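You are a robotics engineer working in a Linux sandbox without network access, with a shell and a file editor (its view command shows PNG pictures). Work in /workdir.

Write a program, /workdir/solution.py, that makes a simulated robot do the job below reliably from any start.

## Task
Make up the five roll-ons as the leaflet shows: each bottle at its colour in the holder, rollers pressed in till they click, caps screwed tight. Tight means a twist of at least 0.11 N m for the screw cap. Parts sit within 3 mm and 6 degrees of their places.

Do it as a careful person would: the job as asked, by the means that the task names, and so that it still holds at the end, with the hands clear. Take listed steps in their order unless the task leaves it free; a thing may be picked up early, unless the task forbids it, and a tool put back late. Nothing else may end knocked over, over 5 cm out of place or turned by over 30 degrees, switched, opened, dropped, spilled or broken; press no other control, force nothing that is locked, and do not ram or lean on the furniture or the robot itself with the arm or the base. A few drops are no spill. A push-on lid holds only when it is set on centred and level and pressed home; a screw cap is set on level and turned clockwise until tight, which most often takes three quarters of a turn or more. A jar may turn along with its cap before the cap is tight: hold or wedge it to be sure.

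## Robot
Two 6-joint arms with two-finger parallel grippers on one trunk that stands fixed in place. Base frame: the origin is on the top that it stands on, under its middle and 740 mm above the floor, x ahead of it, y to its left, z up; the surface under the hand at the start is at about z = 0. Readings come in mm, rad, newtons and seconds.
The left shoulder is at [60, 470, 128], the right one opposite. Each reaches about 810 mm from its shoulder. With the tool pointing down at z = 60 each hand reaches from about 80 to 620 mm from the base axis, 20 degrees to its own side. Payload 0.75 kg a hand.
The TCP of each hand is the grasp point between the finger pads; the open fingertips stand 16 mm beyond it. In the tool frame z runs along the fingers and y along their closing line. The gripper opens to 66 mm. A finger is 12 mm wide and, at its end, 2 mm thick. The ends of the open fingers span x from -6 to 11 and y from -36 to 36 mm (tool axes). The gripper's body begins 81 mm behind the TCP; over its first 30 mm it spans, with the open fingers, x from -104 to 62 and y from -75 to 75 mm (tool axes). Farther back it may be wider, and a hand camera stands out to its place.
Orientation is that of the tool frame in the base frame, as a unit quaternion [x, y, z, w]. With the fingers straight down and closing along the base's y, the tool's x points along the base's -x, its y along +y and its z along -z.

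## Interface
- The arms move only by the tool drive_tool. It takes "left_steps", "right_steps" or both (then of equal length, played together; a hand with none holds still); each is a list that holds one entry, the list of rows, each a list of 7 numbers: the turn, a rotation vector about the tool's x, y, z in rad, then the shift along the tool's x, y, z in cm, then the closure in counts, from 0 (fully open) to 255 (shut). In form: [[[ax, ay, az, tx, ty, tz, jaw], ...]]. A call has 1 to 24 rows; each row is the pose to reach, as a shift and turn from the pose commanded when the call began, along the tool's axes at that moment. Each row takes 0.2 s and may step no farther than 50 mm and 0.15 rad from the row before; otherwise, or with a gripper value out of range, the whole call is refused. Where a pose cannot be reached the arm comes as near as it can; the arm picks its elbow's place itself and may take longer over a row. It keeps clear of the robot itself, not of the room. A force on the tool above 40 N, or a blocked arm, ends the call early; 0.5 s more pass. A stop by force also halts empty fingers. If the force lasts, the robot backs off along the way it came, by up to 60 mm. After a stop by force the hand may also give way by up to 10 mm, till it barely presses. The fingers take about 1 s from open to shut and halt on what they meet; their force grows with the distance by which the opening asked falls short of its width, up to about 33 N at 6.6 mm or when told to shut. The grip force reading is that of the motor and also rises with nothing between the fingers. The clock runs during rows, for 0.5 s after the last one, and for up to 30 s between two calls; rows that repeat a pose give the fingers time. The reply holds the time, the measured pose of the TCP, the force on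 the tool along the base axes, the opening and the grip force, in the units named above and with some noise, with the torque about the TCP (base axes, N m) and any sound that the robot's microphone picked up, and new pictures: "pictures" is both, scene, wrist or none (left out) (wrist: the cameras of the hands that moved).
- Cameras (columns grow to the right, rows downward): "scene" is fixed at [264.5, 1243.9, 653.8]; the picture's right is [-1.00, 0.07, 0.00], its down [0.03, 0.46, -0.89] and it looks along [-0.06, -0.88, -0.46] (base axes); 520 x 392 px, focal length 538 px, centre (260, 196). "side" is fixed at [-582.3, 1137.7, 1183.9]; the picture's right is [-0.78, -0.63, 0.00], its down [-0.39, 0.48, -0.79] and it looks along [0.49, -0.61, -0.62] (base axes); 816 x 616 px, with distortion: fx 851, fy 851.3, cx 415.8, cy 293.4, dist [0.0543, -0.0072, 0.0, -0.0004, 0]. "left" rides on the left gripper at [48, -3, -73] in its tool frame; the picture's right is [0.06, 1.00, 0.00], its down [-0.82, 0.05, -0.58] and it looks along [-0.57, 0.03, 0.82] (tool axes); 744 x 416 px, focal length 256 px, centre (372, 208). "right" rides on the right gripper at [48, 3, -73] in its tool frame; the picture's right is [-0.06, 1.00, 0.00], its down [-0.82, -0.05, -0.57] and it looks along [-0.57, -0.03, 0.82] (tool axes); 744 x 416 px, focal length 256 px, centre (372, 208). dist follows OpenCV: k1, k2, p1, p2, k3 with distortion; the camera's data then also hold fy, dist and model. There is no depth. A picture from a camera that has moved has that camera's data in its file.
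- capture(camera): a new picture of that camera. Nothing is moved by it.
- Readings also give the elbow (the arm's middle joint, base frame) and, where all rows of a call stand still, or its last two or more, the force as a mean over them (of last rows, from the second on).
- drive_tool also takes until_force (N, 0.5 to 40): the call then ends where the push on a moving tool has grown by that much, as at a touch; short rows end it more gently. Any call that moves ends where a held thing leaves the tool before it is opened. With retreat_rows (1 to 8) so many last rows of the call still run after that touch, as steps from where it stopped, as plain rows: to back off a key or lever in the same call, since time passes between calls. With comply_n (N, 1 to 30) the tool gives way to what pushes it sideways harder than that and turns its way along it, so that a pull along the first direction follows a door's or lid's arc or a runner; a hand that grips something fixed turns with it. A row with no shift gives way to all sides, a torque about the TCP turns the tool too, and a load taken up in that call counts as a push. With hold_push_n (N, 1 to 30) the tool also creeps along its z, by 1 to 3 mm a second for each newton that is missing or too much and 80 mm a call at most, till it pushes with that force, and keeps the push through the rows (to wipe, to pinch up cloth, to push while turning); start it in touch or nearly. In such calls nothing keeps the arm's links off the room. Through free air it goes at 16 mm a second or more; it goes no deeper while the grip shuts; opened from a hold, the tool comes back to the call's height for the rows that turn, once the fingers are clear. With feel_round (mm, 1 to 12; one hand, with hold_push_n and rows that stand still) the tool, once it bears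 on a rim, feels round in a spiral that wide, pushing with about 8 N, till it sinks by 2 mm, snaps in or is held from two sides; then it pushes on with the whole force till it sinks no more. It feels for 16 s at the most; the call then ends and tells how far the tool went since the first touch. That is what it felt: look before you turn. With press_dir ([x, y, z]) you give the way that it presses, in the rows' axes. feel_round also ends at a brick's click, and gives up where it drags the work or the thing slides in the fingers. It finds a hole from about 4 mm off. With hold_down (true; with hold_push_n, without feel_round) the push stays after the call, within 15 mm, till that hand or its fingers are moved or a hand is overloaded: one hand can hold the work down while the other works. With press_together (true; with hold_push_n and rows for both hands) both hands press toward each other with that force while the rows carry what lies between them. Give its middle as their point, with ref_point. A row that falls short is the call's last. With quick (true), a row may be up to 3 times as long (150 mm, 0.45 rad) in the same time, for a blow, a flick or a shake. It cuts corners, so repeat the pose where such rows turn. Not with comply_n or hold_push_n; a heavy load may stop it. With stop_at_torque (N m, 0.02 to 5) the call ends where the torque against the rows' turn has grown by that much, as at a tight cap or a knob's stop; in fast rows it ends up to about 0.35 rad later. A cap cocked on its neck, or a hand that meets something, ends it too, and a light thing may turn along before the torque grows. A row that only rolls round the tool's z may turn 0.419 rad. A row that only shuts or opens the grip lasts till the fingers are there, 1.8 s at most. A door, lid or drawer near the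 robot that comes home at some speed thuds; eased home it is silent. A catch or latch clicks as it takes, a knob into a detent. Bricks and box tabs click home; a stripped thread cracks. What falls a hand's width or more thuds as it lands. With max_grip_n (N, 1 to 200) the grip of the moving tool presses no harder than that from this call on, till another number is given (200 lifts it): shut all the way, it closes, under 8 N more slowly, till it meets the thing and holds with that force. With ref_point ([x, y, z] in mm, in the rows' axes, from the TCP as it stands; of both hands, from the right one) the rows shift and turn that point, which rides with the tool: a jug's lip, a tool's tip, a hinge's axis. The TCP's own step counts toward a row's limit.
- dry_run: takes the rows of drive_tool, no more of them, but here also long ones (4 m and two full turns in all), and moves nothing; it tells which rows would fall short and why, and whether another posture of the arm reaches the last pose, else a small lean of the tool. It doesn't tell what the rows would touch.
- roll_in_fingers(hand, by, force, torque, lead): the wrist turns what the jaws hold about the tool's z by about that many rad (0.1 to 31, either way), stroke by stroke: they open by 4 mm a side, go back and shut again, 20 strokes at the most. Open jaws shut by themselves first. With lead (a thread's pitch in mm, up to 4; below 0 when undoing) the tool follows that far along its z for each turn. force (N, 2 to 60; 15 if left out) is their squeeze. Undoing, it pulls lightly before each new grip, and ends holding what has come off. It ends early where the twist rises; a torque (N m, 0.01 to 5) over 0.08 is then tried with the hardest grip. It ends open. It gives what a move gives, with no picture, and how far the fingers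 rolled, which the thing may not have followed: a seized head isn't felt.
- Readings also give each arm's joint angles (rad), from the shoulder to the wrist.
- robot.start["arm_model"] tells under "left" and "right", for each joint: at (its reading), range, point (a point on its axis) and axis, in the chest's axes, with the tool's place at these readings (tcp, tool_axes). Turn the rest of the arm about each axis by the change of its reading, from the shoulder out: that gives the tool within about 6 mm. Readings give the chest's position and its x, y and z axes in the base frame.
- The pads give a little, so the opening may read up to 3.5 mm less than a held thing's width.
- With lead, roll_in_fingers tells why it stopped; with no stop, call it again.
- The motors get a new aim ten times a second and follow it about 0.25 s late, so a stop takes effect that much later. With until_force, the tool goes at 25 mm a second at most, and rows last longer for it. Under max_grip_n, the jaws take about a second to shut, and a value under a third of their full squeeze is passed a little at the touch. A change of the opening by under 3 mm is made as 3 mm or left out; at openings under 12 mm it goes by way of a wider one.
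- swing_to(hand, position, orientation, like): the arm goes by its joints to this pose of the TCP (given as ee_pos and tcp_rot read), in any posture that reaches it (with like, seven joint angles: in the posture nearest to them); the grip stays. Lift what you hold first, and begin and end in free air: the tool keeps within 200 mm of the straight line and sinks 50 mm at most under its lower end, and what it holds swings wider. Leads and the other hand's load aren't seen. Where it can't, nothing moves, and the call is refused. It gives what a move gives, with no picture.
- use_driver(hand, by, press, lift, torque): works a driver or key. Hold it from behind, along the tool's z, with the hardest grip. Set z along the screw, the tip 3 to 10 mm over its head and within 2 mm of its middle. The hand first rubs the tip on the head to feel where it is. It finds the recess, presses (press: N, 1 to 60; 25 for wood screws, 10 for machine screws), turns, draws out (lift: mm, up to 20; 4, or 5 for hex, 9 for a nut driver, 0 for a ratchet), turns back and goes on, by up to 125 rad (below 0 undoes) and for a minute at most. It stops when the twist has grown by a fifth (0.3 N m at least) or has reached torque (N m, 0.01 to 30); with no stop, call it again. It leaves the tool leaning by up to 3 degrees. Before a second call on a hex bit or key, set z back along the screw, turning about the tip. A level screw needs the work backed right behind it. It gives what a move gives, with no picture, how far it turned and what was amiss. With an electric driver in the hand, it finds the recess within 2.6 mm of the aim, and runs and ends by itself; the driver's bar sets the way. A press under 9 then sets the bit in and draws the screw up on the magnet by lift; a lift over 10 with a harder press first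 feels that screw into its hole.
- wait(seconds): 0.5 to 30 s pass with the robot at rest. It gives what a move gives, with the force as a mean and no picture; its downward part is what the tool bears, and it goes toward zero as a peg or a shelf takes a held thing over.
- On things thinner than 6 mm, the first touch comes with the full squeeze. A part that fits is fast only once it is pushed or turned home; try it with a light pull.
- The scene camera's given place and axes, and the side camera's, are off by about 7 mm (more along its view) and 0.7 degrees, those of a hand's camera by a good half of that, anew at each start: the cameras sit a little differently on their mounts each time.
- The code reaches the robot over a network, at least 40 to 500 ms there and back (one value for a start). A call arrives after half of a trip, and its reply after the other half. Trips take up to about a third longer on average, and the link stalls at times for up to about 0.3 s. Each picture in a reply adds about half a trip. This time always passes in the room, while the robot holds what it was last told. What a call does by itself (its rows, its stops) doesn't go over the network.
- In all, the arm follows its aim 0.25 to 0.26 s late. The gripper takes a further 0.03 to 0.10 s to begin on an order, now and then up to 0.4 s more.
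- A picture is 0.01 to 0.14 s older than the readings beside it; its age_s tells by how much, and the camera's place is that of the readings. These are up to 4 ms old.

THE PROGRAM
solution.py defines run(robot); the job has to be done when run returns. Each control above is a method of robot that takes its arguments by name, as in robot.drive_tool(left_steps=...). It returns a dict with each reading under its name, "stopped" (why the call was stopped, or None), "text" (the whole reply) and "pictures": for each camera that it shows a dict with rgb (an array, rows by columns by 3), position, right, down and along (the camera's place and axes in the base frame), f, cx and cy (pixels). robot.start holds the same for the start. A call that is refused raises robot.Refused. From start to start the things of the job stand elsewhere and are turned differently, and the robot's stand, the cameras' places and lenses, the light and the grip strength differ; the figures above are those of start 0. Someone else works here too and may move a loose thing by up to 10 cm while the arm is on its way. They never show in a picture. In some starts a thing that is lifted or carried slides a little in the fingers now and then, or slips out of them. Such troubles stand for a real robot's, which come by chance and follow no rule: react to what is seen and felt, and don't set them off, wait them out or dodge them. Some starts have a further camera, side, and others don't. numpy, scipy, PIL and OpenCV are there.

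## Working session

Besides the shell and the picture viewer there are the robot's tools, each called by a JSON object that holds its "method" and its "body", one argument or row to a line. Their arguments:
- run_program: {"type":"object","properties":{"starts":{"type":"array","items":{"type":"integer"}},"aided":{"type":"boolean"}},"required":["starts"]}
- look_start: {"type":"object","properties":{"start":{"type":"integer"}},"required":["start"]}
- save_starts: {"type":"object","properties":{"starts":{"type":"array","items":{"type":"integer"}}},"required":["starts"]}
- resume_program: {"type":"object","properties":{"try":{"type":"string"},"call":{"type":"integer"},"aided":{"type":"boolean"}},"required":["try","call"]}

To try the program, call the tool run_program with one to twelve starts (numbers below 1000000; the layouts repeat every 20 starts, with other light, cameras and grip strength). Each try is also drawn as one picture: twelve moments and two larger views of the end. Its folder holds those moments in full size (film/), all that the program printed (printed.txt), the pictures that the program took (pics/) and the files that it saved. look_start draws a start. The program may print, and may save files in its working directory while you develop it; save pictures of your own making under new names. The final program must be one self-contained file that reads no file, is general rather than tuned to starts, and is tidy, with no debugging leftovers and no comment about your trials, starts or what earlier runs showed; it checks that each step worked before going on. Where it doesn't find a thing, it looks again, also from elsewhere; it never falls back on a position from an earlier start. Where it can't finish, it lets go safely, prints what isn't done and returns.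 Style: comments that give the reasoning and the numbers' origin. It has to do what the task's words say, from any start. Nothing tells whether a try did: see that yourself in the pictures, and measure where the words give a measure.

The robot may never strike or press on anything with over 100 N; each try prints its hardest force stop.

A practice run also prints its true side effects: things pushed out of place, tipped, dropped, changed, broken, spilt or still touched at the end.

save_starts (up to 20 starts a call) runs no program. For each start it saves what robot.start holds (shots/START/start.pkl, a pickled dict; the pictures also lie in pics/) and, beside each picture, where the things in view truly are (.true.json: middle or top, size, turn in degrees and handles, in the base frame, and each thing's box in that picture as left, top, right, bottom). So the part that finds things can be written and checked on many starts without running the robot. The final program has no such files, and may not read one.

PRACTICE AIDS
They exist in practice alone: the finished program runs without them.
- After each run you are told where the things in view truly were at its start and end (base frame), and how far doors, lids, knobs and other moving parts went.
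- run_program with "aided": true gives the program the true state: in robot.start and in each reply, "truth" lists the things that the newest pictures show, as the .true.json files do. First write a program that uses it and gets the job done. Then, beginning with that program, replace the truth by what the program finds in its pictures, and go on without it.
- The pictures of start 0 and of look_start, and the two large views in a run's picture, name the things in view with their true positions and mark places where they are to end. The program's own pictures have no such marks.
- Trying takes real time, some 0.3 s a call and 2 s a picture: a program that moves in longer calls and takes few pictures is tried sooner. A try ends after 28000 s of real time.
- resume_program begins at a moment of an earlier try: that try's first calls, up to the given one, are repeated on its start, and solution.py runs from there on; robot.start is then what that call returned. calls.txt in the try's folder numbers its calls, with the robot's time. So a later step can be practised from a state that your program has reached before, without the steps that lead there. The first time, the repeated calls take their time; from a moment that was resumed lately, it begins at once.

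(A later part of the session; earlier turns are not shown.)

```bash
cd /workdir/dev; cat p4_job.py
```

```text
from p3_hand import *  # DEV
# ---------------------------------------------------------------- the job

LEANS = -np.arange(0, 0.56, 0.03)
# Headings for a grip, best first: a quarter turn from the direction given, then further and further off.
SQUARELY = np.pi / 2 * np.array([1, -1, 2, 0])
ALL_ROUND = np.array([side * np.pi / 2 + np.pi / 12 * k for k in sorted(range(-5, 7), key=abs) for side in (1, -1)])
# Points on the table to look down on, to either side. A picture covers 180 mm across and all the depth.
LOOKOUTS = (300, 400), (300, 270), (280, 150), (260, 40), (300, 520), (200, 90), (200, 210), (200, 330), (370, 210), (370, 340)
SHORTEST_STROKE = 1.2
CAP_TORQUE = 0.17  # half as much again as the 0.11 N m asked for


def turned_about_grip(tool, lean, angle):
    """The tool turned clockwise, seen from above, about the axis of the part that it grips with this lean."""
    R = rot(upright(0, lean).T @ UP * -angle)
    return tool * Pose(UP * 10 - R @ UP * 10, R)


class Job:
    def __init__(self, robot):
        self.left, self.right = self.hands = Hand(robot, 'left'), Hand(robot, 'right')
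        self.holder = None
        self.done = [0] * 5  # how many parts each roll-on has
        self.lookouts = [np.array([x, sign * y, 0.0]) for x, y in LOOKOUTS for sign in (1, -1)]
        # The part in work: where it last stood, the grip that set it on its roll-on, how far it is screwed on.
        self.stood, self.set_on, self.turned = None, None, 0.0

    def pocket(self, k):
        return self.holder * Pose([(k - 2) * PITCH, POCKET_Y, POCKET_FLOOR])

    def alone(self, hand):
        for other in self.hands:
            if other is not hand:
                other.park()

    def look(self, hand, but=None):
        """A picture in which the roll-ons in the holder are masked."""
        view = hand.look()
        for k, count in enumerate(self.done):
            for solid in stack(count) if k != but else ():
                view.hide(self.pocket(k)(np.maximum(solid, [-np.inf, -np.inf, BOTTLE.mouth])))
        return view

    def overlook(self, hand, p):
        """A picture from straight above a point. The lean takes the fingers out of the way and puts the
        middle of what is left of the picture 65 mm behind the hand."""
        y = hand.sign * max(hand.sign * p[1], -60)
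        near, far = (Pose([p[0], y + way * 65, 190], upright(way * np.pi / 2, 0.4)) for way in (hand.sign, -hand.sign))
        self.alone(hand)
        hand.set_jaw(FULL_GAP)
        hand.travel(far if hand.reaches(far) else near)
        return self.look(hand)

    # ------------------------------------------------------------ calibration

    def sight(self, hand, view):
        """The holder's pose in the tool frame and its weight, as a list of one or none."""
        guess = spot_holder(view)
        pose = guess and fit_holder(view, guess, tilt=0.1, height=20)
        if not pose or pose.count < 120:
            return []
        self.holder = self.holder or pose
        play = np.diag(np.square([0.7, 0.7, 0.5, 0.004, 0.004, 0.004]))  # the joints' backlash
        spread = np.linalg.inv(pose.info + 1e-6 * np.eye(6)) + play
        return [(hand, hand.q, hand.tool.inverse() * pose, np.linalg.cholesky(np.linalg.inv(spread)).T)]

    def calibrate(self, sights):
        """The joints' errors and the holder's pose for which all sights show one level holder on the table."""
        sigma = np.r_[np.tile([0.02, 0.015, 0.02, 0.05, 0.05, 0.05], 2), 1e3, 1e3, 1e3]

        def misses(x):
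            errors, holder = {self.left: x[:6], self.right: x[6:12]}, standing([x[12], x[13], 0], x[14])
            return np.concatenate([weight @ (hand.fk(q + errors[hand]) * seen).minus(holder)
                                   for hand, q, seen, weight in sights] + [x / sigma])

        x = np.r_[self.left.error, self.right.error, self.holder.p[:2], self.holder.yaw]
        for _ in range(4):
            r = misses(x)
            J = np.array([(misses(x + step * 1e-5) - r) / 1e-5 for step in np.eye(15)]).T
            x -= np.linalg.lstsq(J, r, rcond=None)[0]
        self.left.error, self.right.error, self.holder = x[:6], x[6:12], standing([x[12], x[13], 0], x[14])
        return np.linalg.norm(misses(x)[:-15].reshape(-1, 6), axis=1)

    def viewpoint(self, hand, heading, view):
        """The pose with this heading from which most of the holder is in sight, or None."""
        marks = self.holder([[(k - 2) * PITCH, PATCH_Y + dy, HOLDER_TOP] for k in range(5) for dy in (0, 45)])
        own, best = view.placed(hand.mount), (4, None)
        for along, back, lean in itertools.product((-60, 0, 60), range(0, 201, 50), (-0.2, 0, 0.3)):
            p = self.holder([along, 0, 140])
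            tool = Pose(p + back * unit((hand.shoulder - p) * [1, 1, 0]), upright(heading, lean))
            score = own.sees(own.project(tool.inverse()(marks))).sum() - 0.01 * back - 0.005 * abs(along) - abs(lean)
            if score > best[0] and np.hypot(*tool.p[:2]) > 170 and hand.reaches(tool):  # 170: clear of the trunk
                best = score, tool
        return best[1]

    def survey(self):
        """Finds the cameras' mounts, the holder and, from views of it with the wrists turned, the joints' errors."""
        sights = []
        for hand in self.hands:
            self.alone(hand)
            first, sure = [], False
            for x, y, z, heading, lean in ((260, 150, 220, 1, 0.5), (260, 40, 190, -1, 0), (260, 40, 190, 1, 0.5),
                                           (260, 280, 220, 1, 0.5), (200, 100, 200, -1, 0)):
                hand.move(hand.eased(Pose([x, hand.sign * y, z], upright(hand.sign * heading * np.pi / 2, lean))))
                view = hand.look()
                mount, support = hand.find_mount(view)
                if support > 0.6:
                    hand.mount, sure = mount, True
                first = self.sight(hand, view.placed(hand.tool * hand.mount))
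                if sure and (first or sights):
                    break
            sights += first
            if not sights or not sure:
                raise Trouble('the holder was not found')
            self.calibrate(sights)
            for heading in hand.sign * np.array([0.9, -0.2, -1.3, -2.4]):
                tool = self.viewpoint(hand, heading, view)
                if tool:
                    hand.move(tool)
                    sights += self.sight(hand, hand.look())
                    self.calibrate(sights)

    def find_holder_again(self, hand):
        """In case someone has moved it."""
        for side in (0, 100, -100):
            view = self.overlook(hand, self.holder.p + SIDEWAYS * side)
            guess = spot_holder(view)
            pose = guess and fit_holder(view, guess)
            if pose and pose.count > 120:
                if apart(pose.p, self.holder.p) > 5 or abs(wrap(pose.yaw - self.holder.yaw)) > 0.04:
                    self.holder = standing([*pose.p[:2], 0], pose.yaw)
                return

    # ------------------------------------------------------------ choosing grips

    def obstacles(self, kind=None, parts=(), but=None):
        """Upright boxes (pose, half sizes, top) round the holder, the roll-ons in it and some loose parts."""
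        boxes = [(self.holder, (HOLDER_LENGTH / 2, HOLDER_WIDTH / 2), HOLDER_TOP)]
        boxes += [(self.pocket(k), (np.abs(solid[:, 0]).max(),) * 2, POCKET_FLOOR + solid[:, 2].max())
                  for k, count in enumerate(self.done) if k != but for solid in stack(count)]
        return boxes + [(part, (kind.width / 2,) * 2, part.p[2] + kind.height) for part in parts]

    @staticmethod
    def fits(hand, tool, gap, boxes, rise, margin=3.0):
        """Whether the hand can stand at a pose, and rise from it, without coming near a box."""
        if not (hand.reaches(tool) and hand.reaches(tool.raised(rise)) and abs(hand.solve(tool)[5]) < 2.85):
            return False
        hull = tool(hand_hull(gap))
        return not any(np.any(np.all(np.abs(pose.inverse()(hull)[:, :2]) < np.add(half, margin), axis=1)
                              & (hull[:, 2] < top + 3)) for pose, half, top in boxes)

    def grip_at(self, hand, kind, part, leans=LEANS, margin=3.0):
        """The least lean, and the best heading for it, to take a standing part; None if there is none."""
        boxes = self.obstacles(kind, part.neighbours)
        headings = wrap(part.yaw, np.pi / 2) + SQUARELY if kind is BOTTLE else ALL_ROUND
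        for lean, heading in itertools.product(leans, headings):
            tool = kind.grasp(part.p, heading, lean)
            if self.fits(hand, tool, kind.opening, boxes, 40, margin):
                return lean, heading
        return None

    def grip_for(self, hand, kind, k):
        """The same, to put a part on roll-on k. With a cap there must also be room for a stroke."""
        foot, boxes = self.pocket(k)(UP * kind.seat), self.obstacles(but=k)
        turns = np.linspace(0, SHORTEST_STROKE, 4) if kind is CAP else [0]
        for lean, heading in itertools.product(LEANS, self.holder.yaw + (SQUARELY if kind is BOTTLE else ALL_ROUND)):
            tools = [kind.grasp(foot, heading - turn, lean) for turn in turns]
            if all(self.fits(hand, tool, kind.opening, boxes, kind.mouth - kind.seat + 8) for tool in tools):
                return lean, heading
        return None

    # ------------------------------------------------------------ fetching

    def loose_parts(self, view, kind, k):
        """The parts in the picture that would do for roll-on k. Beyond x = 440 stands the leaflet, whose
        drawings can pass for parts."""
        view.hide(self.holder(list(itertools.product(*np.outer([HOLDER_LENGTH, HOLDER_WIDTH], [-0.5, 0.5]), (0, HOLDER_TOP)))))
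        return [part for part in spot(view, kind) if part.colour in (k, None) and part.support > 0.5 and 60 < part.p[0] < 440]

    def search(self, kind, k):
        """Looks round where the part last stood, then at one lookout after the other, till one is seen clearly.
        Parts left on the table go first."""
        found = []
        for p in ([] if self.stood is None else [self.stood + SIDEWAYS * 50, self.stood - SIDEWAYS * 50]) + self.lookouts:
            found += self.loose_parts(self.overlook(self.left if p[1] > 0 else self.right, p), kind, k)
            if found and best_of(found).support > 0.7:
                self.lookouts.sort(key=lambda lookout: lookout is not p)
                return max(found, key=lambda part: (part.support > 0.7, part.p[2] < 2, part.support))
        if not found:
            raise Trouble('no %s was found' % kind.name)
        return best_of(found)

    def take(self, hand, kind, k, part, lean):
        """Takes a loose part. It may have been moved meanwhile, so it is found again from just above."""
        self.alone(hand)
        hand.set_jaw(kind.opening)
        for looks in range(5):
            self.stood, grip = part.p, self.grip_at(hand, kind, part, [lean])
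            if not grip:
                raise Trouble('the %s can not be gripped where it stands' % kind.name)
            above = kind.grasp(part.p, grip[1], lean).raised(kind.height - kind.hold + 30)
            if looks and apart(above.p, hand.tool.p) < 8 and abs(wrap(grip[1] - heading_of(hand.tool.R))) < 0.3:
                return self.grab(hand, kind, part, *grip)
            hand.travel(above)
            parts = self.loose_parts(self.look(hand), kind, k)
            if not parts:
                raise Trouble('the %s is no longer there' % kind.name)
            part = min(parts, key=lambda other: apart(other.p, self.stood))
        raise Trouble('the %s does not stay in one place' % kind.name)

    def grab(self, hand, kind, part, lean, heading, k=None):
        """Goes down round a part (on roll-on k, if given), centres on it by a last look and shuts."""
        tool = kind.grasp(part.p, heading, lean)
        hand.set_jaw(kind.opening)
        hand.travel(tool.raised(kind.height - kind.hold + 30))
        hand.move(tool, 10, until_force=15)
        if hand.stopped:
            raise Trouble('the fingers met something')
        hand.move(tool, within=1.0)
        seen = fit_standing(self.look(hand, but=k), kind, part, 3, (8, 5, 3, 2))
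        if seen.support < 0.45:
            raise Trouble('the %s is not between the fingers' % kind.name)
        tool = kind.grasp(seen.p, heading, lean)
        if np.linalg.norm(tool.p - hand.tool.p) > 1.8:
            hand.move(tool, within=0.8)
        hand.close_on(kind, seen)

    def bare_place(self, looker, kind, grips):
        """A place on bare table where each (hand, lean) of the grips can hold the part, turned to the heading
        of the first. The looker is an empty hand. Both arms reach only a patch round (230, 0)."""
        def usable(p):
            for yaw in np.arange(6 if kind is BOTTLE else 1) * np.pi / 12:
                ways = [self.grip_at(hand, kind, standing(p, yaw), [lean], 10) for hand, lean in grips]
                if all(ways):
                    return standing(p, ways[0][1])
            return None

        holder, views = self.holder.inverse(), {}
        grid = [np.array([x, y, 0.0]) for x in range(150, 346, 15) for y in range(-210, 211, 15)]
        grid = [p for p in sorted(grid, key=lambda p: apart(p, (230, 0)))
                if np.any(np.abs(holder(p)[:2]) > (HOLDER_LENGTH / 2 + 35, HOLDER_WIDTH / 2 + 35))]
        for room in (36, 27):
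            for place in filter(None, map(usable, grid)):
                if all(abs(place.p[1] - y) > 45 for y in views):
                    views[place.p[1]] = self.overlook(looker, place.p)
                if any(is_bare(view, place.p, room) for view in views.values()):
                    return place
        raise Trouble('there is no bare place for the %s' % kind.name)

    def set_down(self, hand, place):
        """Stands the carried part on the table and returns its pose. It may have slid, so it goes by touch."""
        tool = place * hand.gripped.inverse()
        self.alone(hand)
        hand.travel(tool.raised(hand.kind.shoulder - hand.kind.hold + 25))
        hand.look()
        for _ in range(3):  # the joints' friction can feign a touch
            hand.move(tool.raised(-4), 5, until_force=12)
            if (hand.tool * hand.held).p[2] < 4:
                break
        self.stood = (hand.tool * hand.held).p * [1, 1, 0]
        hand.leave()
        return standing(self.stood, place.yaw)

    def fetch(self, kind, k, grips):
        """Has a hand that reaches roll-on k take the part. If that hand can't get at the part as it needs to
        hold it, the part goes by way of the table."""
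        part = self.search(kind, k)
        hand = min(grips, key=lambda hand: (-grips[hand][0], not self.grip_at(hand, kind, part, grips[hand][:1])))
        lean = grips[hand][0]
        if not self.grip_at(hand, kind, part, [lean]):
            leans = {giver: grip[0] for giver in self.hands for grip in [self.grip_at(giver, kind, part)] if grip}
            if not leans:
                raise Trouble('the %s is out of reach' % kind.name)
            giver = max(leans, key=leans.get)
            place = self.bare_place(giver, kind, [(giver, leans[giver]), (hand, lean)])
            self.take(giver, kind, k, part, leans[giver])
            part = self.set_down(giver, place)
        self.take(hand, kind, k, part, lean)
        return hand

    # ------------------------------------------------------------ putting together

    def see_base(self, view, kind, k, guess):
        """The frame of roll-on k as this picture shows it, or None: its pocket for a bottle, else the bottle."""
        if kind is BOTTLE:
            offset = self.holder.inverse() * self.pocket(k)
            holder = fit_holder(view, guess * offset.inverse())
            return holder * offset if holder.count > 60 else None
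        base = fit(view, stack_outline(KINDS.index(kind)), guess, [2, 2, 1, 0.005, 0.005, 0.05], (8, 5, 3, 2))
        return base if base.support > 0.5 else None

    def offer(self, hand, k, heading):
        """Brings the carried part down to 4 mm over its opening, looking at both on the way."""
        kind, base = hand.kind, self.pocket(k)
        above = hand.pose_for(base(UP * kind.mouth), heading)
        hand.travel(Pose([*above.p[:2], TRAVEL_HEIGHT], above.R))
        for tries, height in enumerate((22, 4, 4, 4, 4, 4, 4)):
            seen = self.see_base(self.look(hand, but=k), kind, k, base)
            if not seen and tries == 1:  # higher up the place may be out of the picture, lower down hidden by the part
                raise Trouble('the %s place is not where it was' % COLOURS[k])
            base = seen or base
            if kind is BOTTLE:
                heading += wrap(base.yaw - heading, np.pi / 2)
            miss = (hand.tool * hand.held).minus(standing(base(UP * (kind.mouth + 4)), heading))
            if tries > 1 and np.hypot(*miss[:2]) < 0.4 + 0.15 * tries and abs(miss[2]) < 3:
                break
            tool = hand.eased(hand.pose_for(base(UP * (kind.mouth + height)), heading))
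            if tries:
                hand.move(tool, 15, within=0.6)
            else:
                hand.move(tool, 15, **({} if seen else {'until_force': 15}))
        return base, heading

    def lower(self, hand, base, heading):
        """Lowers the carried part and tells whether it came to rest. Pushed against a rim, the soft arm slides
        outward. So the first stage only just enters, and the hand backs off before it feels for the opening."""
        rest = self.rest(hand.kind)
        for height in (hand.kind.mouth - 9, rest - 2):
            goal = hand.pose_for(base(UP * height), heading)
            hand.move(goal, 4, until_force=12)
            if hand.tool.p[2] > goal.p[2] + 6:
                hand.move(Pose([*goal.p[:2], hand.tool.p[2] + 3], goal.R), within=0.7)
                self.press(hand, 12, feel_round=5)
                break
        return (base.inverse() * hand.tool * hand.held).p[2] < rest + 4.5

    def insert(self, hand, k, heading):
        """Sets the carried part into its opening; returns the roll-on's frame as it was seen."""
        for _ in range(3):
            base, heading = self.offer(hand, k, heading)
            hand.sounds.clear()
            if self.lower(hand, base, heading):
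                return base
            hand.relax()
        raise Trouble('the %s does not go in' % hand.kind.name)

    @staticmethod
    def press(hand, force, **options):
        hand.play([hand.aim] * 12, hold_push_n=force, press_dir=hand.down, **options)

    def click_in(self, hand):
        for force in (16, 23, 30):
            if 'snap' in hand.sounds:
                return
            self.press(hand, force)
        if 'snap' not in hand.sounds:
            raise Trouble('the roller did not click')

    def swing(self, hand, k, lean, tool, way):
        """Motor angles for turning about the grip as far as reach, wrist and neighbours allow."""
        path, boxes = [hand.solve(tool)], self.obstacles(but=k)
        while len(path) <= 44:
            turned = turned_about_grip(tool, lean, way * 0.125 * len(path))
            q = hand.solve(turned)
            if not self.fits(hand, turned, CAP.opening, boxes, 0, 0) or abs(q[5] - path[-1][5]) > 1:
                break
            path.append(q)
        return path[1:]

    def screw(self, hand, k, base, lean):
        """Turns the cap stroke by stroke till it stalls, and stalls again at once in a fresh grip."""
        for stroke in itertools.count():
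            path, gained = self.swing(hand, k, lean, hand.tool, 1), 0.0
            if path:
                hand.follow(path, stop_at_torque=CAP_TORQUE, hold_push_n=4, press_dir=hand.down)
                gained = 0.125 * (1 + np.argmin([abs(q[5] - hand.q[5]) for q in path]))
            self.turned += gained
            if stroke and path and hand.stopped and gained < 0.7:
                break
            if self.turned > THREAD_TURN + 8:
                raise Trouble('the cap does not get tight')
            heading = heading_of(hand.tool.R)
            hand.let_go()
            foot = base(UP * self.rest(CAP))
            back = self.swing(hand, k, lean, CAP.grasp(foot, heading, lean), -1)
            if len(back) < 6:
                raise Trouble('there is no room to turn the cap')
            hand.follow(back)
            hand.move(hand.fk(back[-1] + hand.error), within=1.2)
            hand.close_on(CAP, Pose(foot))
        hand.move(turned_about_grip(hand.tool, lean, -0.04))
        if self.turned < THREAD_TURN - 2:
            raise Trouble('the cap stalls before it is down')

    def rest(self, kind):
        """The height over the bottle's foot at which the part now being added rests under its own weight."""
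        return kind.seat + {BOTTLE: 0.0, ROLLER: 1.5, CAP: max(THREAD_TURN - self.turned, 0) * THREAD_LEAD / (2 * np.pi)}[kind]

    def inspect(self, hand, kind, k, lean, heading):
        """Lets go and checks from above that the part is on roll-on k. Returns the bottle's pose."""
        hand.leave()
        hand.travel(kind.grasp(self.pocket(k)(UP * kind.seat), heading, lean).raised(kind.height - kind.hold + 30))
        outline = stack_outline(KINDS.index(kind) + 1)
        base = fit(self.look(hand, but=k), outline, self.pocket(k), [2, 2, 1, 0.005, 0.005, 0.08], (8, 5, 3, 2))
        if base.support < 0.55:
            raise Trouble('the %s does not sit as it should' % kind.name)
        return base

    def square_up(self, hand, k, base, lean, heading):
        """A pocket lets its bottle turn by 7.5 degrees; over 4 of the 6 allowed, it is turned back by the cap."""
        for _ in range(3):
            skew = wrap(base.yaw - self.holder.yaw, np.pi / 2)
            if abs(skew) < np.radians(4):
                return
            self.grab(hand, CAP, Pose(base(UP * CAP.seat)), lean, heading, k)
            hand.move(turned_about_grip(hand.tool, lean, skew))
            base = self.inspect(hand, CAP, k, lean, heading)
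        raise Trouble('the bottle stands askew')

    # ------------------------------------------------------------ the steps and their retries

    def add(self, kind, k):
        """Puts the next part on roll-on k. If an earlier attempt left it there, it is gripped again."""
        if self.set_on:
            (hand, lean, heading), self.set_on, base = self.set_on, None, self.pocket(k)
            self.alone(hand)
            self.grab(hand, kind, base.raised(self.rest(kind)), lean, heading, k)
        else:
            grips = {hand: grip for hand in self.hands for grip in [self.grip_for(hand, kind, k)] if grip}
            if not grips:
                raise Trouble('the %s place is out of reach' % COLOURS[k])
            hand = self.fetch(kind, k, grips)
            lean, heading = grips[hand]
            self.turned = 0.0
            base = self.insert(hand, k, heading)
        self.set_on = hand, lean, heading
        if kind is ROLLER:
            self.click_in(hand)
        if kind is CAP:
            self.screw(hand, k, base, lean)
        base = self.inspect(hand, kind, k, lean, heading)
        if kind is CAP:
            self.square_up(hand, k, base, lean, heading)
        self.done[k] += 1
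        self.stood = self.set_on = None

    def clear_hands(self):
        """After trouble: leaves a part that is on its roll-on, stands any other on the table."""
        for hand in self.hands:
            if hand.kind and self.set_on:
                hand.leave()
            hand.rise()
        hand, empty = self.hands if self.left.kind else self.hands[::-1]
        if self.holder:
            self.find_holder_again(empty)
        if hand.kind:
            self.set_down(hand, self.bare_place(empty, hand.kind, [(hand, hand.lean)]))

    def withdraw(self):
        if self.left.kind or self.right.kind:
            self.clear_hands()
        for hand in self.hands:
            hand.park()

    def persist(self, name, step, *arguments):
        """Tries a step up to six times and tells whether it worked."""
        for attempt in range(6):
            try:
                if attempt:
                    self.clear_hands()
                step(*arguments)
                return True
            except Trouble as trouble:
                print('%s: %s' % (name, trouble))
        return False


def run(robot):
    job = Job(robot)
    steps = [('%s %s' % (COLOURS[k], kind.name), kind, k) for kind in KINDS for k in range(5)]
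    if job.persist('survey', job.survey):
        while steps and job.persist(steps[0][0], job.add, *steps[0][1:]):
            steps.pop(0)
    job.persist('withdrawing', job.withdraw)
    print('Not done: %s.' % ', '.join(step[0] for step in steps) if steps else 'All five roll-ons are made up.')
```

```bash
cd /workdir/dev; cat tracer.py wrapper.py tr.py lv.py w1.py w2.py; ls ../ ../tries 2>/dev/null | head -80
```

```text
"""dev: runs main with a log of calls (log.pkl) and of method results (trace.txt)"""
import time,pickle,numpy as np,traceback,copy
from rec import Rec
np.set_printoptions(precision=1,suppress=True,linewidth=250)
def show(M,x):
    if isinstance(x,M.Pose):
        s='<%.1f %.1f %.1f y%.0f'%(*x.p,np.degrees(x.yaw))
        if 0.02<x.tilt<2: s+=' t%.0f'%np.degrees(x.tilt)
        if hasattr(x,'support'): s+=' s%.2f n%d'%(x.support,x.count)
        if getattr(x,'colour',None) is not None: s+=' c%d'%x.colour
        return s+'>'
    if isinstance(x,M.Kind): return x.name
    if isinstance(x,M.Arm): return x.side[0].upper()
    if isinstance(x,(M.View,M.Job)) or callable(x): return ''
    if isinstance(x,(list,tuple)): return '['+' '.join(show(M,y) for y in x[:7])+']'
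    if isinstance(x,(float,np.floating)): return '%.2f'%x
    return str(x)
def true_bottle(M,robot,k):
    T=robot.truth or []; h=[t for t in T if 'holder' in t['name']]; b=[t for t in T if t['name'].startswith(M.COLOURS[k])]
    return 'true yaw %.0f tilt %s'%((b[0]['yaw']-h[0]['yaw']+45)%90-45,b[0]['tilt']) if h and b else ''
def install(M,robot,out):
    depth=[0]
    def wrapf(owner,name,enter=False,extra=None):
        fn=getattr(owner,name); static=isinstance(owner,type) and isinstance(owner.__dict__.get(name),staticmethod)
        def w(*a,**k):
            head=name+'('+','.join(s for s in (show(M,x) for x in a if not(isinstance(x,list) and name!='x')) if s)+')'
            if enter: out.write('%4d '%robot.n+' '*depth[0]+head+'\n')
            depth[0]+=1
            try: r=fn(*a,**k)
            except Exception as e:
                out.write('%4d '%robot.n+' '*depth[0]+'!! %s %r\n'%(name,e)); raise
            finally: depth[0]-=1; out.flush()
            out.write('%4d '%robot.n+' '*depth[0]+(name if enter else head)+' -> '+(extra(a,r) if extra else show(M,r))+'\n'); out.flush()
            return r
        setattr(owner,name,staticmethod(w) if static else w)
    st=lambda h:'%s F%s gap%.1f %s %s'%(show(M,h.tool),h.force,h.gap,(h.stopped or '')[:95],[s for s in h.sounds if s][-2:] or '')
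    for n in('add','search','take','grab','set_down','offer','clear_hands'): wrapf(M.Job,n,True)
    wrapf(M.Job,'screw',True,lambda a,r:'turned %.1f'%a[0].turned); wrapf(M.Job,'find_holder_again',extra=lambda a,r:show(M,a[0].holder))
    for n in('see_base','grip_for'): wrapf(M.Job,n)
    wrapf(M.Job,'inspect',extra=lambda a,r:'%s %s'%(show(M,r),'yaw %.1f '%np.degrees(M.wrap(r.yaw-a[0].holder.yaw,np.pi/2))+true_bottle(M,robot,a[3])))
    for n in getattr(M,'TRACED',()): wrapf(M.Job,n,True)
    wrapf(M.Job,'calibrate',extra=lambda a,r:'%s L%s R%s %s'%(r,(a[0].left.error*1e3).round(),(a[0].right.error*1e3).round(),show(M,a[0].holder)))
    wrapf(M.Job,'lower',extra=lambda a,r:'%s foot %s '%(r,(a[2].inverse()*a[1].tool*a[1].held).p)+st(a[1]))
    wrapf(M.Job,'press',extra=lambda a,r:st(a[0]))
    wrapf(M.Hand,'find_mount'); wrapf(M,'spot')
    wrapf(M.Hand,'see_held',extra=lambda a,r:show(M,a[0].tool*a[0].held)+' held'+show(M,a[0].held))
    wrapf(M.Hand,'close_on',extra=lambda a,r:'gap %.1f held %s'%(a[0].gap,show(M,a[0].held)))
    wrapf(M.Hand,'let_go',extra=lambda a,r:st(a[0]))
    wrapf(M.Job,'bare_place')
    look=M.Hand.look
    def lk(h):
        v=look(h); v.n=robot.n; robot.note('view',robot.n,h.side,h.gap,(h.tool.p,h.tool.R),(h.mount.p,h.mount.R),h.kind and h.kind.name,h.held and (h.held.p,h.held.R)); return v
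    M.Hand.look=lk
    add=M.Job.add
    def ad(j,*a,**k):
        robot.note('state',robot.n,dict(done=list(j.done),holder=(j.holder.p,j.holder.R),hands=[(h.error,h.mount.p,h.mount.R,h.jaw) for h in j.hands])); return add(j,*a,**k)
    M.Job.add=ad
    play=M.Arm.play
    def pl(h,aims,**o):
        try: play(h,aims,**o)
        finally:
            if h.stopped or h.sounds[-1:] not in([''],[]) or 'stop_at_torque' in o: out.write('%4d      ~ %s %s q5 %.2f\n'%(robot.n,list(o),st(h),h.q[5]))
    M.Arm.play=pl
def go(M,robot,fn=None):
    robot=Rec(robot); out=open('trace.txt','w'); install(M,robot,out); t=time.time(); c=time.process_time()
    try: (fn or M.run)(robot)
    except Exception: out.write(traceback.format_exc()); raise
    finally: out.write('real %.0f cpu %.0f\n'%(time.time()-t,time.process_time()-c)); out.flush()

def restore(M,robot,run,call):
    """the Job as it stood at the last add() begun up to this call of a run"""
    from rec import load
    L=load(run); st=[k[2] for n,k,r in L if n=='note' and k[0]=='state' and k[1]<=call][-1]
    for key in('arm_model','chest position'): robot.start.setdefault(key,L[0][2][key])
    j=M.Job(robot); j.done=st['done']; j.holder=M.Pose(*st['holder'])
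    for h,(e,p,R,jaw) in zip(j.hands,st['hands']): h.error,h.mount,h.jaw=e,M.Pose(p,R),jaw
    return j
import sys
sys.path.insert(0,'/workdir/dev')
import main, tracer
def run(robot):
    tracer.go(main,robot)
"""tr.py RUN a b : trace lines by call number;  tr.py RUN : troubles"""
import sys,glob,re
for d in sorted(glob.glob(f'/workdir/runs/{sys.argv[1]}*')):
    L=open(d+'/trace.txt').read().split('\n')
    if len(sys.argv)==2:
        print(d.split('/')[-1],L[-2]); cur=''; last=None
        for l in L:
            if re.match(r' *\d+ +add\(',l): cur=l.strip()
            if '!!' in l:
                key=(l[:4],l[l.index('Trouble') if 'Trouble' in l else 0:])
                if key!=last: print('   ',cur,'|',l.strip()[:150])
                last=key
    else:
        a,b=int(sys.argv[2]),int(sys.argv[3])
        for l in L:
            if l[:4].strip().isdigit() and a<=int(l[:4])<=b and not re.search(r'grip_for|-> None$|search ->|!! add',l): print(l.replace("'stop_at_torque', 'hold_push_n', 'press_dir'","T").replace("'hold_push_n', 'press_dir'","P")[:int(sys.argv[4]) if len(sys.argv)>4 else 190])
"""dev: views of a traced run"""
import numpy as np,cv2,glob
from rec import load,unpack
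from main import *
import main as M
np.set_printoptions(precision=1,suppress=True,linewidth=220)
def views(run,want=None):
    out={}; last=None; n=0
    for name,k,r in load(run):
        if name=='capture': last=r
        if name=='note' and k[0]=='view' and (want is None or k[1] in want):
            _,n,side,gap,tool,mount,kind,held=k; pic=unpack(last['pictures'][side])
            tool,mount=Pose(*tool),Pose(*mount); v=View(pic,tool*mount)
            for hull in FINGER_HULLS:
                for sign in(1,-1): v.hide(tool((hull+SIDEWAYS*gap/2)*[1,sign,1]))
            v.rgb,v.tool,v.mount,v.gap,v.side,v.n,v.run=pic['rgb'],tool,mount,gap,side,n,run
            v.kind={x.name:x for x in KINDS}.get(kind); v.held=held and Pose(*held); v.truth=last.get('truth') or []
            out[n]=v
    return out
def draw(view,fits=(),half=None,size=320,centre=None,gamma=0.8,text=''):
    """fits: (outline,pose)"""
    pts=[]
    for outline,pose in fits:
        for P,N,gate,bias in outline(view,pose):
            if not len(P): continue
            uv=view.project(pose(P)); sh,ok,st=find_edges(view,uv+bias*N,N,2,gate)
            pts+=[(u,(255,128,0) if not s else (0,255,0) if g else (0,0,255)) for u,g,s in zip(uv,ok&(abs(sh)<1),view.sees(uv))]
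    U=np.array([p[0] for p in pts]) if pts else np.array([[172,8],[572,408.]])
    c=np.array(centre) if centre is not None else (U.min(0)+U.max(0))/2
    half=half or (U.max(0)-U.min(0)).max()*0.62; z=size/2/half
    im=cv2.warpAffine(view.rgb[:,:,::-1]//1,np.array([[z,0,size/2-z*c[0]],[0,z,size/2-z*c[1]]]),(size,size),flags=cv2.INTER_CUBIC)
    im=(255*(im/255)**gamma).astype(np.uint8)
    for u,col in pts: cv2.circle(im,tuple(np.int32(((u-c)*z+size/2)*8)),7,col,-1,cv2.LINE_AA,3)
    return label(im,text)
def sheet(ims,fn='/workdir/v1.jpg',cols=5):
    ims=list(ims)
    while len(ims)%cols: ims.append(ims[0]*0)
    cv2.imwrite(fn,np.vstack([np.hstack(ims[i:i+cols]) for i in range(0,len(ims),cols)]),[1,90])
def label(im,t):
    for i,l in enumerate(t.split('\n')): cv2.putText(im,l,(3,13+14*i),0,0.42,(0,0,0),3); cv2.putText(im,l,(3,13+14*i),0,0.42,(0,255,255),1)
    return im
def whole(v,s=0.6): return label(cv2.resize((255*(v.rgb[:,:,::-1]/255)**0.8).astype(np.uint8),None,fx=s,fy=s,interpolation=cv2.INTER_AREA),str(v.n))
def frame(V):
    """true frame -> program frame, from the run's holder"""
    import re
    run=next(iter(V.values())).run
    l=[l for l in open(glob.glob(f'/workdir/runs/{run}*')[0]+'/trace.txt') if 'calibrate' in l][-1]
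    x,y,z,a=map(float,re.search(r'<(\S+) (\S+) (\S+) y(\S+?)>',l).groups())
    h=[t for v in V.values() for t in v.truth if 'holder' in t['name']][0]
    return np.array([x,y,0])-[*h['centre'][:2],0]
def things(v,name,off=0):
    return [Pose(np.array([*t['centre'][:2],t['foot_top_z'][0]])+off,rot(UP*np.radians(t['yaw']))) for t in v.truth if name in t['name'] and not t['tilt']]

def holder_of(run):
    import re
    l=[l for l in open(glob.glob(f'/workdir/runs/{run}*')[0]+'/trace.txt') if 'calibrate' in l][-1]
    x,y,z,a=map(float,re.search(r'<(\S+) (\S+) (\S+) y(\S+?)>',l).groups())
    return standing([x,y,0],np.radians(a))
def hide_holder(v,H):
    v.hide(H([[x*148,y*38,z] for x in(1,-1) for y in(1,-1) for z in(0,32)]))
    for t in v.truth:
        if t['foot_top_z'][0]>6 and 'bottle' in t['name']:
            k=int(round(H.inverse()(np.array(t['centre']))[0]/58))
            for s in stack(2): v.hide((H*Pose([k*58,POCKET_Y,8]))(s))
from lv import *
import tracer,types
from rec import load
def job_at(run,call):
    L=load(run); rb=types.SimpleNamespace(start=dict(L[0][2]))
    return tracer.restore(M,rb,run,call)
if __name__=='__main__':
  ims=[]
  for run,ns,tk in(('026_start22',(338,340,342),0),('026_start23',(196,199,201),1)):
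    V=views(run); j=job_at(run,ns[0])
    ns=[n for n in V if ns[0]-3<=n<=ns[-1]][-3:]
    for n in ns:
        v=V[n]; hand=j.hands[v.side=='right']; taker=j.hands[tk]; hand.kind,hand.held=v.kind,v.held; kind=v.kind
        for s in kind.solids: v.hide((v.tool*v.held)(s))
        im=(255*(v.rgb[:,:,::-1]/255)**0.8).astype(np.uint8); im[v.free==0]//=2
        H=j.holder.inverse()
        for x in range(120,346,15):
            for y in range(-210,211,15):
                p=np.array([x,y,0.])
                if not np.any(np.abs(H(p)[:2]) > (HOLDER_LENGTH / 2 + 35, HOLDER_WIDTH / 2 + 35)): continue
                us=any(j.fits(hand, hand.pose_for(p, yaw), kind.opening, j.obstacles(), 40, 10) and j.grip_at(taker, kind, standing(p, yaw), (), [0], 10) for yaw in (ALL_ROUND if j.grip_at(taker, CAP if kind is BOTTLE else kind, Pose(p), (), [0], 10) else ()))
                b=is_bare(v,p,36); b2=is_bare(v,p,27)
                u=tuple(np.int32(v.project(p)))
                cv2.circle(im,u,5 if us else 2,(0,255,0) if b else (0,255,255) if b2 else (0,0,255),-1)
        ims.append(label(cv2.resize(im,None,fx=.7,fy=.7,interpolation=cv2.INTER_AREA),str(n)))
  sheet(ims,cols=3)
from lv import *
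ims=[]
for run,n,p in(('026_start22',312,(194.5,-3.8)),('026_start28',433,None),('026_start28',493,None)):
    v=views(run,[n])[n]
    R=rough_rounds(v,ROLLER,26); print(run,n,[r.round() for r in R])
    for q in R:
        part=fit_standing(v,ROLLER,standing(v.on_plane(v.project(q),22)[0]-UP*22),2,(4,3,2))
        print('   ',part.p,'%.2f'%part.support,looks_like(v,ROLLER,part))
        if part.support>0.35: ims.append(draw(v,[(ROLLER.edges,part)],size=300,text='%.2f'%part.support))
    if p:
        part=fit_standing(v,ROLLER,standing([*p,0]),2,(4,3,2)); ims.append(draw(v,[(ROLLER.edges,part)],size=300,text='exp %.2f'%part.support))
        top=v.colours(part(np.vstack([ring(r,24,16) for r in(1.5,3,4.5)]))); sh=v.colours(part(ring(8.6,20.5))); h,s,l=hsv(top); print(np.median(s),np.median(hsv(sh)[1]),l.std()/l.mean(),np.median(l)/np.median(hsv(sh)[2]))
sheet(ims)
../:
dev
m_left.jpg
m_right.jpg
m_scene.jpg
m_side.jpg
mont.py
ov.py
pics
reach.py
runs
shots
solution.py
start0
v1.jpg
v1.png
v2.jpg
```

```bash
cd /workdir/dev; python tr.py 027; python tr.py 027_start52 255 330 210
```

```text
027_start40 real 2944 cpu 32
027_start46 real 2707 cpu 29
027_start47 real 2450 cpu 27
027_start49 real 755 cpu 12
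    334 add(roller,1) | 350   !! offer TypeError("unsupported operand type(s) for -: 'float' and 'NoneType'")
    334 add(roller,1) | 350  !! add TypeError("unsupported operand type(s) for -: 'float' and 'NoneType'")
027_start50 real 2711 cpu 29
    844 add(cap,3) | 859   !! take Trouble('the cap is no longer there')
027_start51 real 675 cpu 11
    317 add(roller,2) | 332   !! offer TypeError("unsupported operand type(s) for -: 'float' and 'NoneType'")
    317 add(roller,2) | 332  !! add TypeError("unsupported operand type(s) for -: 'float' and 'NoneType'")
027_start52 real 3271 cpu 32
    236 add(bottle,3) | 326  !! add Trouble('the bottle does not go in')
027_start53 real 663 cpu 11
    24 add(bottle,0) | 40   !! set_down Trouble('the bottle slipped in the fingers')
    43 add(bottle,0) | 60   !! set_down Trouble('the bottle slipped in the fingers')
    244 add(bottle,4) | 265   !! offer Trouble('the purple place is not where it was')
    244 add(bottle,4) | 279   !! set_down TypeError("unsupported operand type(s) for -: 'float' and 'NoneType'")
    244 add(bottle,4) | 279  !! clear_hands TypeError("unsupported operand type(s) for -: 'float' and 'NoneType'")
027_start54 real 3941 cpu 47
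    243 add(roller,0) | 275   !! take Trouble('the roller is no longer there')
    516 add(roller,4) | 588   !! take Trouble('the roller is no longer there')
    592 add(roller,4) | 661   !! search Trouble('no roller was found')
    665 add(roller,4) | 741   !! take Trouble('the roller is no longer there')
027_start55 real 2959 cpu 33
    587 add(cap,1) | 607   !! offer Trouble('the yellow place is not where it was')
027_start56 real 3105 cpu 29
027_start57 real 2897 cpu 29
 255   see_held(L) -> <356.7 61.3 56.1 y107> held<-0.8 0.0 46.2 y180 s0.71 n111>
 255   see_base(bottle,3,<357.1 62.2 8.1 y18>) -> <357.4 62.0 8.6 y18>
 261   see_held(L) -> <357.6 62.5 36.1 y108> held<-0.7 0.1 46.1 y180 s0.72 n113>
 261   see_base(bottle,3,<357.4 62.0 8.6 y18>) -> <358.5 60.8 8.6 y18>
 267   see_held(L) -> <358.4 61.4 36.4 y107> held<-0.7 0.2 46.1 y-180 s0.69 n108>
 267   see_base(bottle,3,<358.5 60.8 8.6 y18>) -> <357.2 62.0 8.6 y18>
 272   see_held(L) -> <357.5 61.8 37.5 y107> held<-0.7 0.1 46.1 y180 s0.69 n109>
 272   see_base(bottle,3,<357.2 62.0 8.6 y18>) -> <357.4 61.9 8.4 y18>
 272  offer -> [<357.4 61.9 8.4 y18> 1.88]
 276   press(L,12) -> <360.7 56.4 75.9 y-71> F[-10.7   8.8   6.6] gap30.8  
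 276  lower(L,<357.4 61.9 8.4 y18>,1.88) -> False foot [ 0.9 -5.3 21.4] <360.7 56.4 75.9 y-71> F[-10.7   8.8   6.6] gap30.8  
 277  offer(L,3,1.88)
 279   see_held(L) -> <363.8 66.8 114.9 y109 t2> held<-0.6 0.1 44.2 y-180 s0.32 n51>
 279   see_base(bottle,3,<357.1 62.5 8.0 y18>) -> <358.0 61.5 7.6 y18>
 281   see_held(L) -> <362.8 61.7 58.3 y108> held<-0.4 -0.2 44.0 y-180 s0.41 n66>
 281   see_base(bottle,3,<358.0 61.5 7.6 y18>) -> <357.7 62.2 8.3 y18>
 288   see_held(L) -> <356.5 62.9 33.2 y108 t1> held<0.2 -0.0 46.5 y180 s0.29 n46>
 288   see_base(bottle,3,<357.7 62.2 8.3 y18>) -> <357.3 61.7 8.5 y18>
 295   see_held(L) -> <357.2 60.9 40.6 y107> held<-0.0 -0.1 44.0 y-180 s0.29 n46>
 295   see_base(bottle,3,<357.3 61.7 8.5 y18>) -> <358.1 61.3 9.6 y18>
 298   see_held(L) -> <357.8 61.8 38.0 y107> held<-0.1 -0.0 43.9 y-180 s0.33 n53>
 298   see_base(bottle,3,<358.1 61.3 9.6 y18>) -> <357.0 62.0 8.1 y18>
 298  offer -> [<357.0 62.0 8.1 y18> 1.88]
 299      ~ ['until_force'] <357.9 60.6 75.7 y-73> F[-3.4  5.9 -0.6] gap30.8 stopped in row 4 (left hand): the force on the tool changed by as much as was asked; the comman  q5 2.79
 303   press(L,12) -> <358.5 59.0 74.2 y-70> F[ 3.9  1.2 11.1] gap30.8  
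 303  lower(L,<357.0 62.0 8.1 y18>,1.88) -> False foot [ 1.4 -3.8 22.2] <358.5 59.0 74.2 y-70> F[ 3.9  1.2 11.1] gap30.8  
 304  offer(L,3,1.88)
 306   see_held(L) -> <339.3 55.9 117.1 y106 t2> held<-0.4 -0.0 45.2 y-180 s0.27 n43>
 306   see_base(bottle,3,<357.1 62.5 8.0 y18>) -> <357.9 61.3 7.1 y18>
 308   see_held(L) -> <360.0 58.4 55.1 y107> held<-0.4 -0.1 45.0 y180 s0.29 n46>
 308   see_base(bottle,3,<357.9 61.3 7.1 y18>) -> <357.4 61.9 8.7 y18>
 315   see_held(L) -> <358.3 60.4 38.3 y108> held<-0.3 -0.1 44.9 y180 s0.26 n41>
 315   see_base(bottle,3,<357.4 61.9 8.7 y18>) -> <357.7 61.9 8.4 y18>
 320   see_held(L) -> <357.0 62.0 35.2 y108> held<-0.4 0.0 45.2 y-180 s0.30 n48>
 320   see_base(bottle,3,<357.7 61.9 8.4 y18>) -> <357.6 61.9 8.7 y18>
 320  offer -> [<357.6 61.9 8.7 y18> 1.88]
 322      ~ ['until_force'] <358.4 60.2 73.5 y-72> F[-1.4  1.5  2.6] gap30.8 stopped in row 6 (left hand): the force on the tool changed by as much as was asked; the comman  q5 2.78
 325   press(L,12) -> <358.2 55.4 74.6 y-71> F[ 6.6 -6.1  7.1] gap30.8  
 325  lower(L,<357.6 61.9 8.7 y18>,1.88) -> False foot [-1.  -7.6 20.7] <358.2 55.4 74.6 y-71> F[ 6.6 -6.1  7.1] gap30.8  
 326 clear_hands()
```

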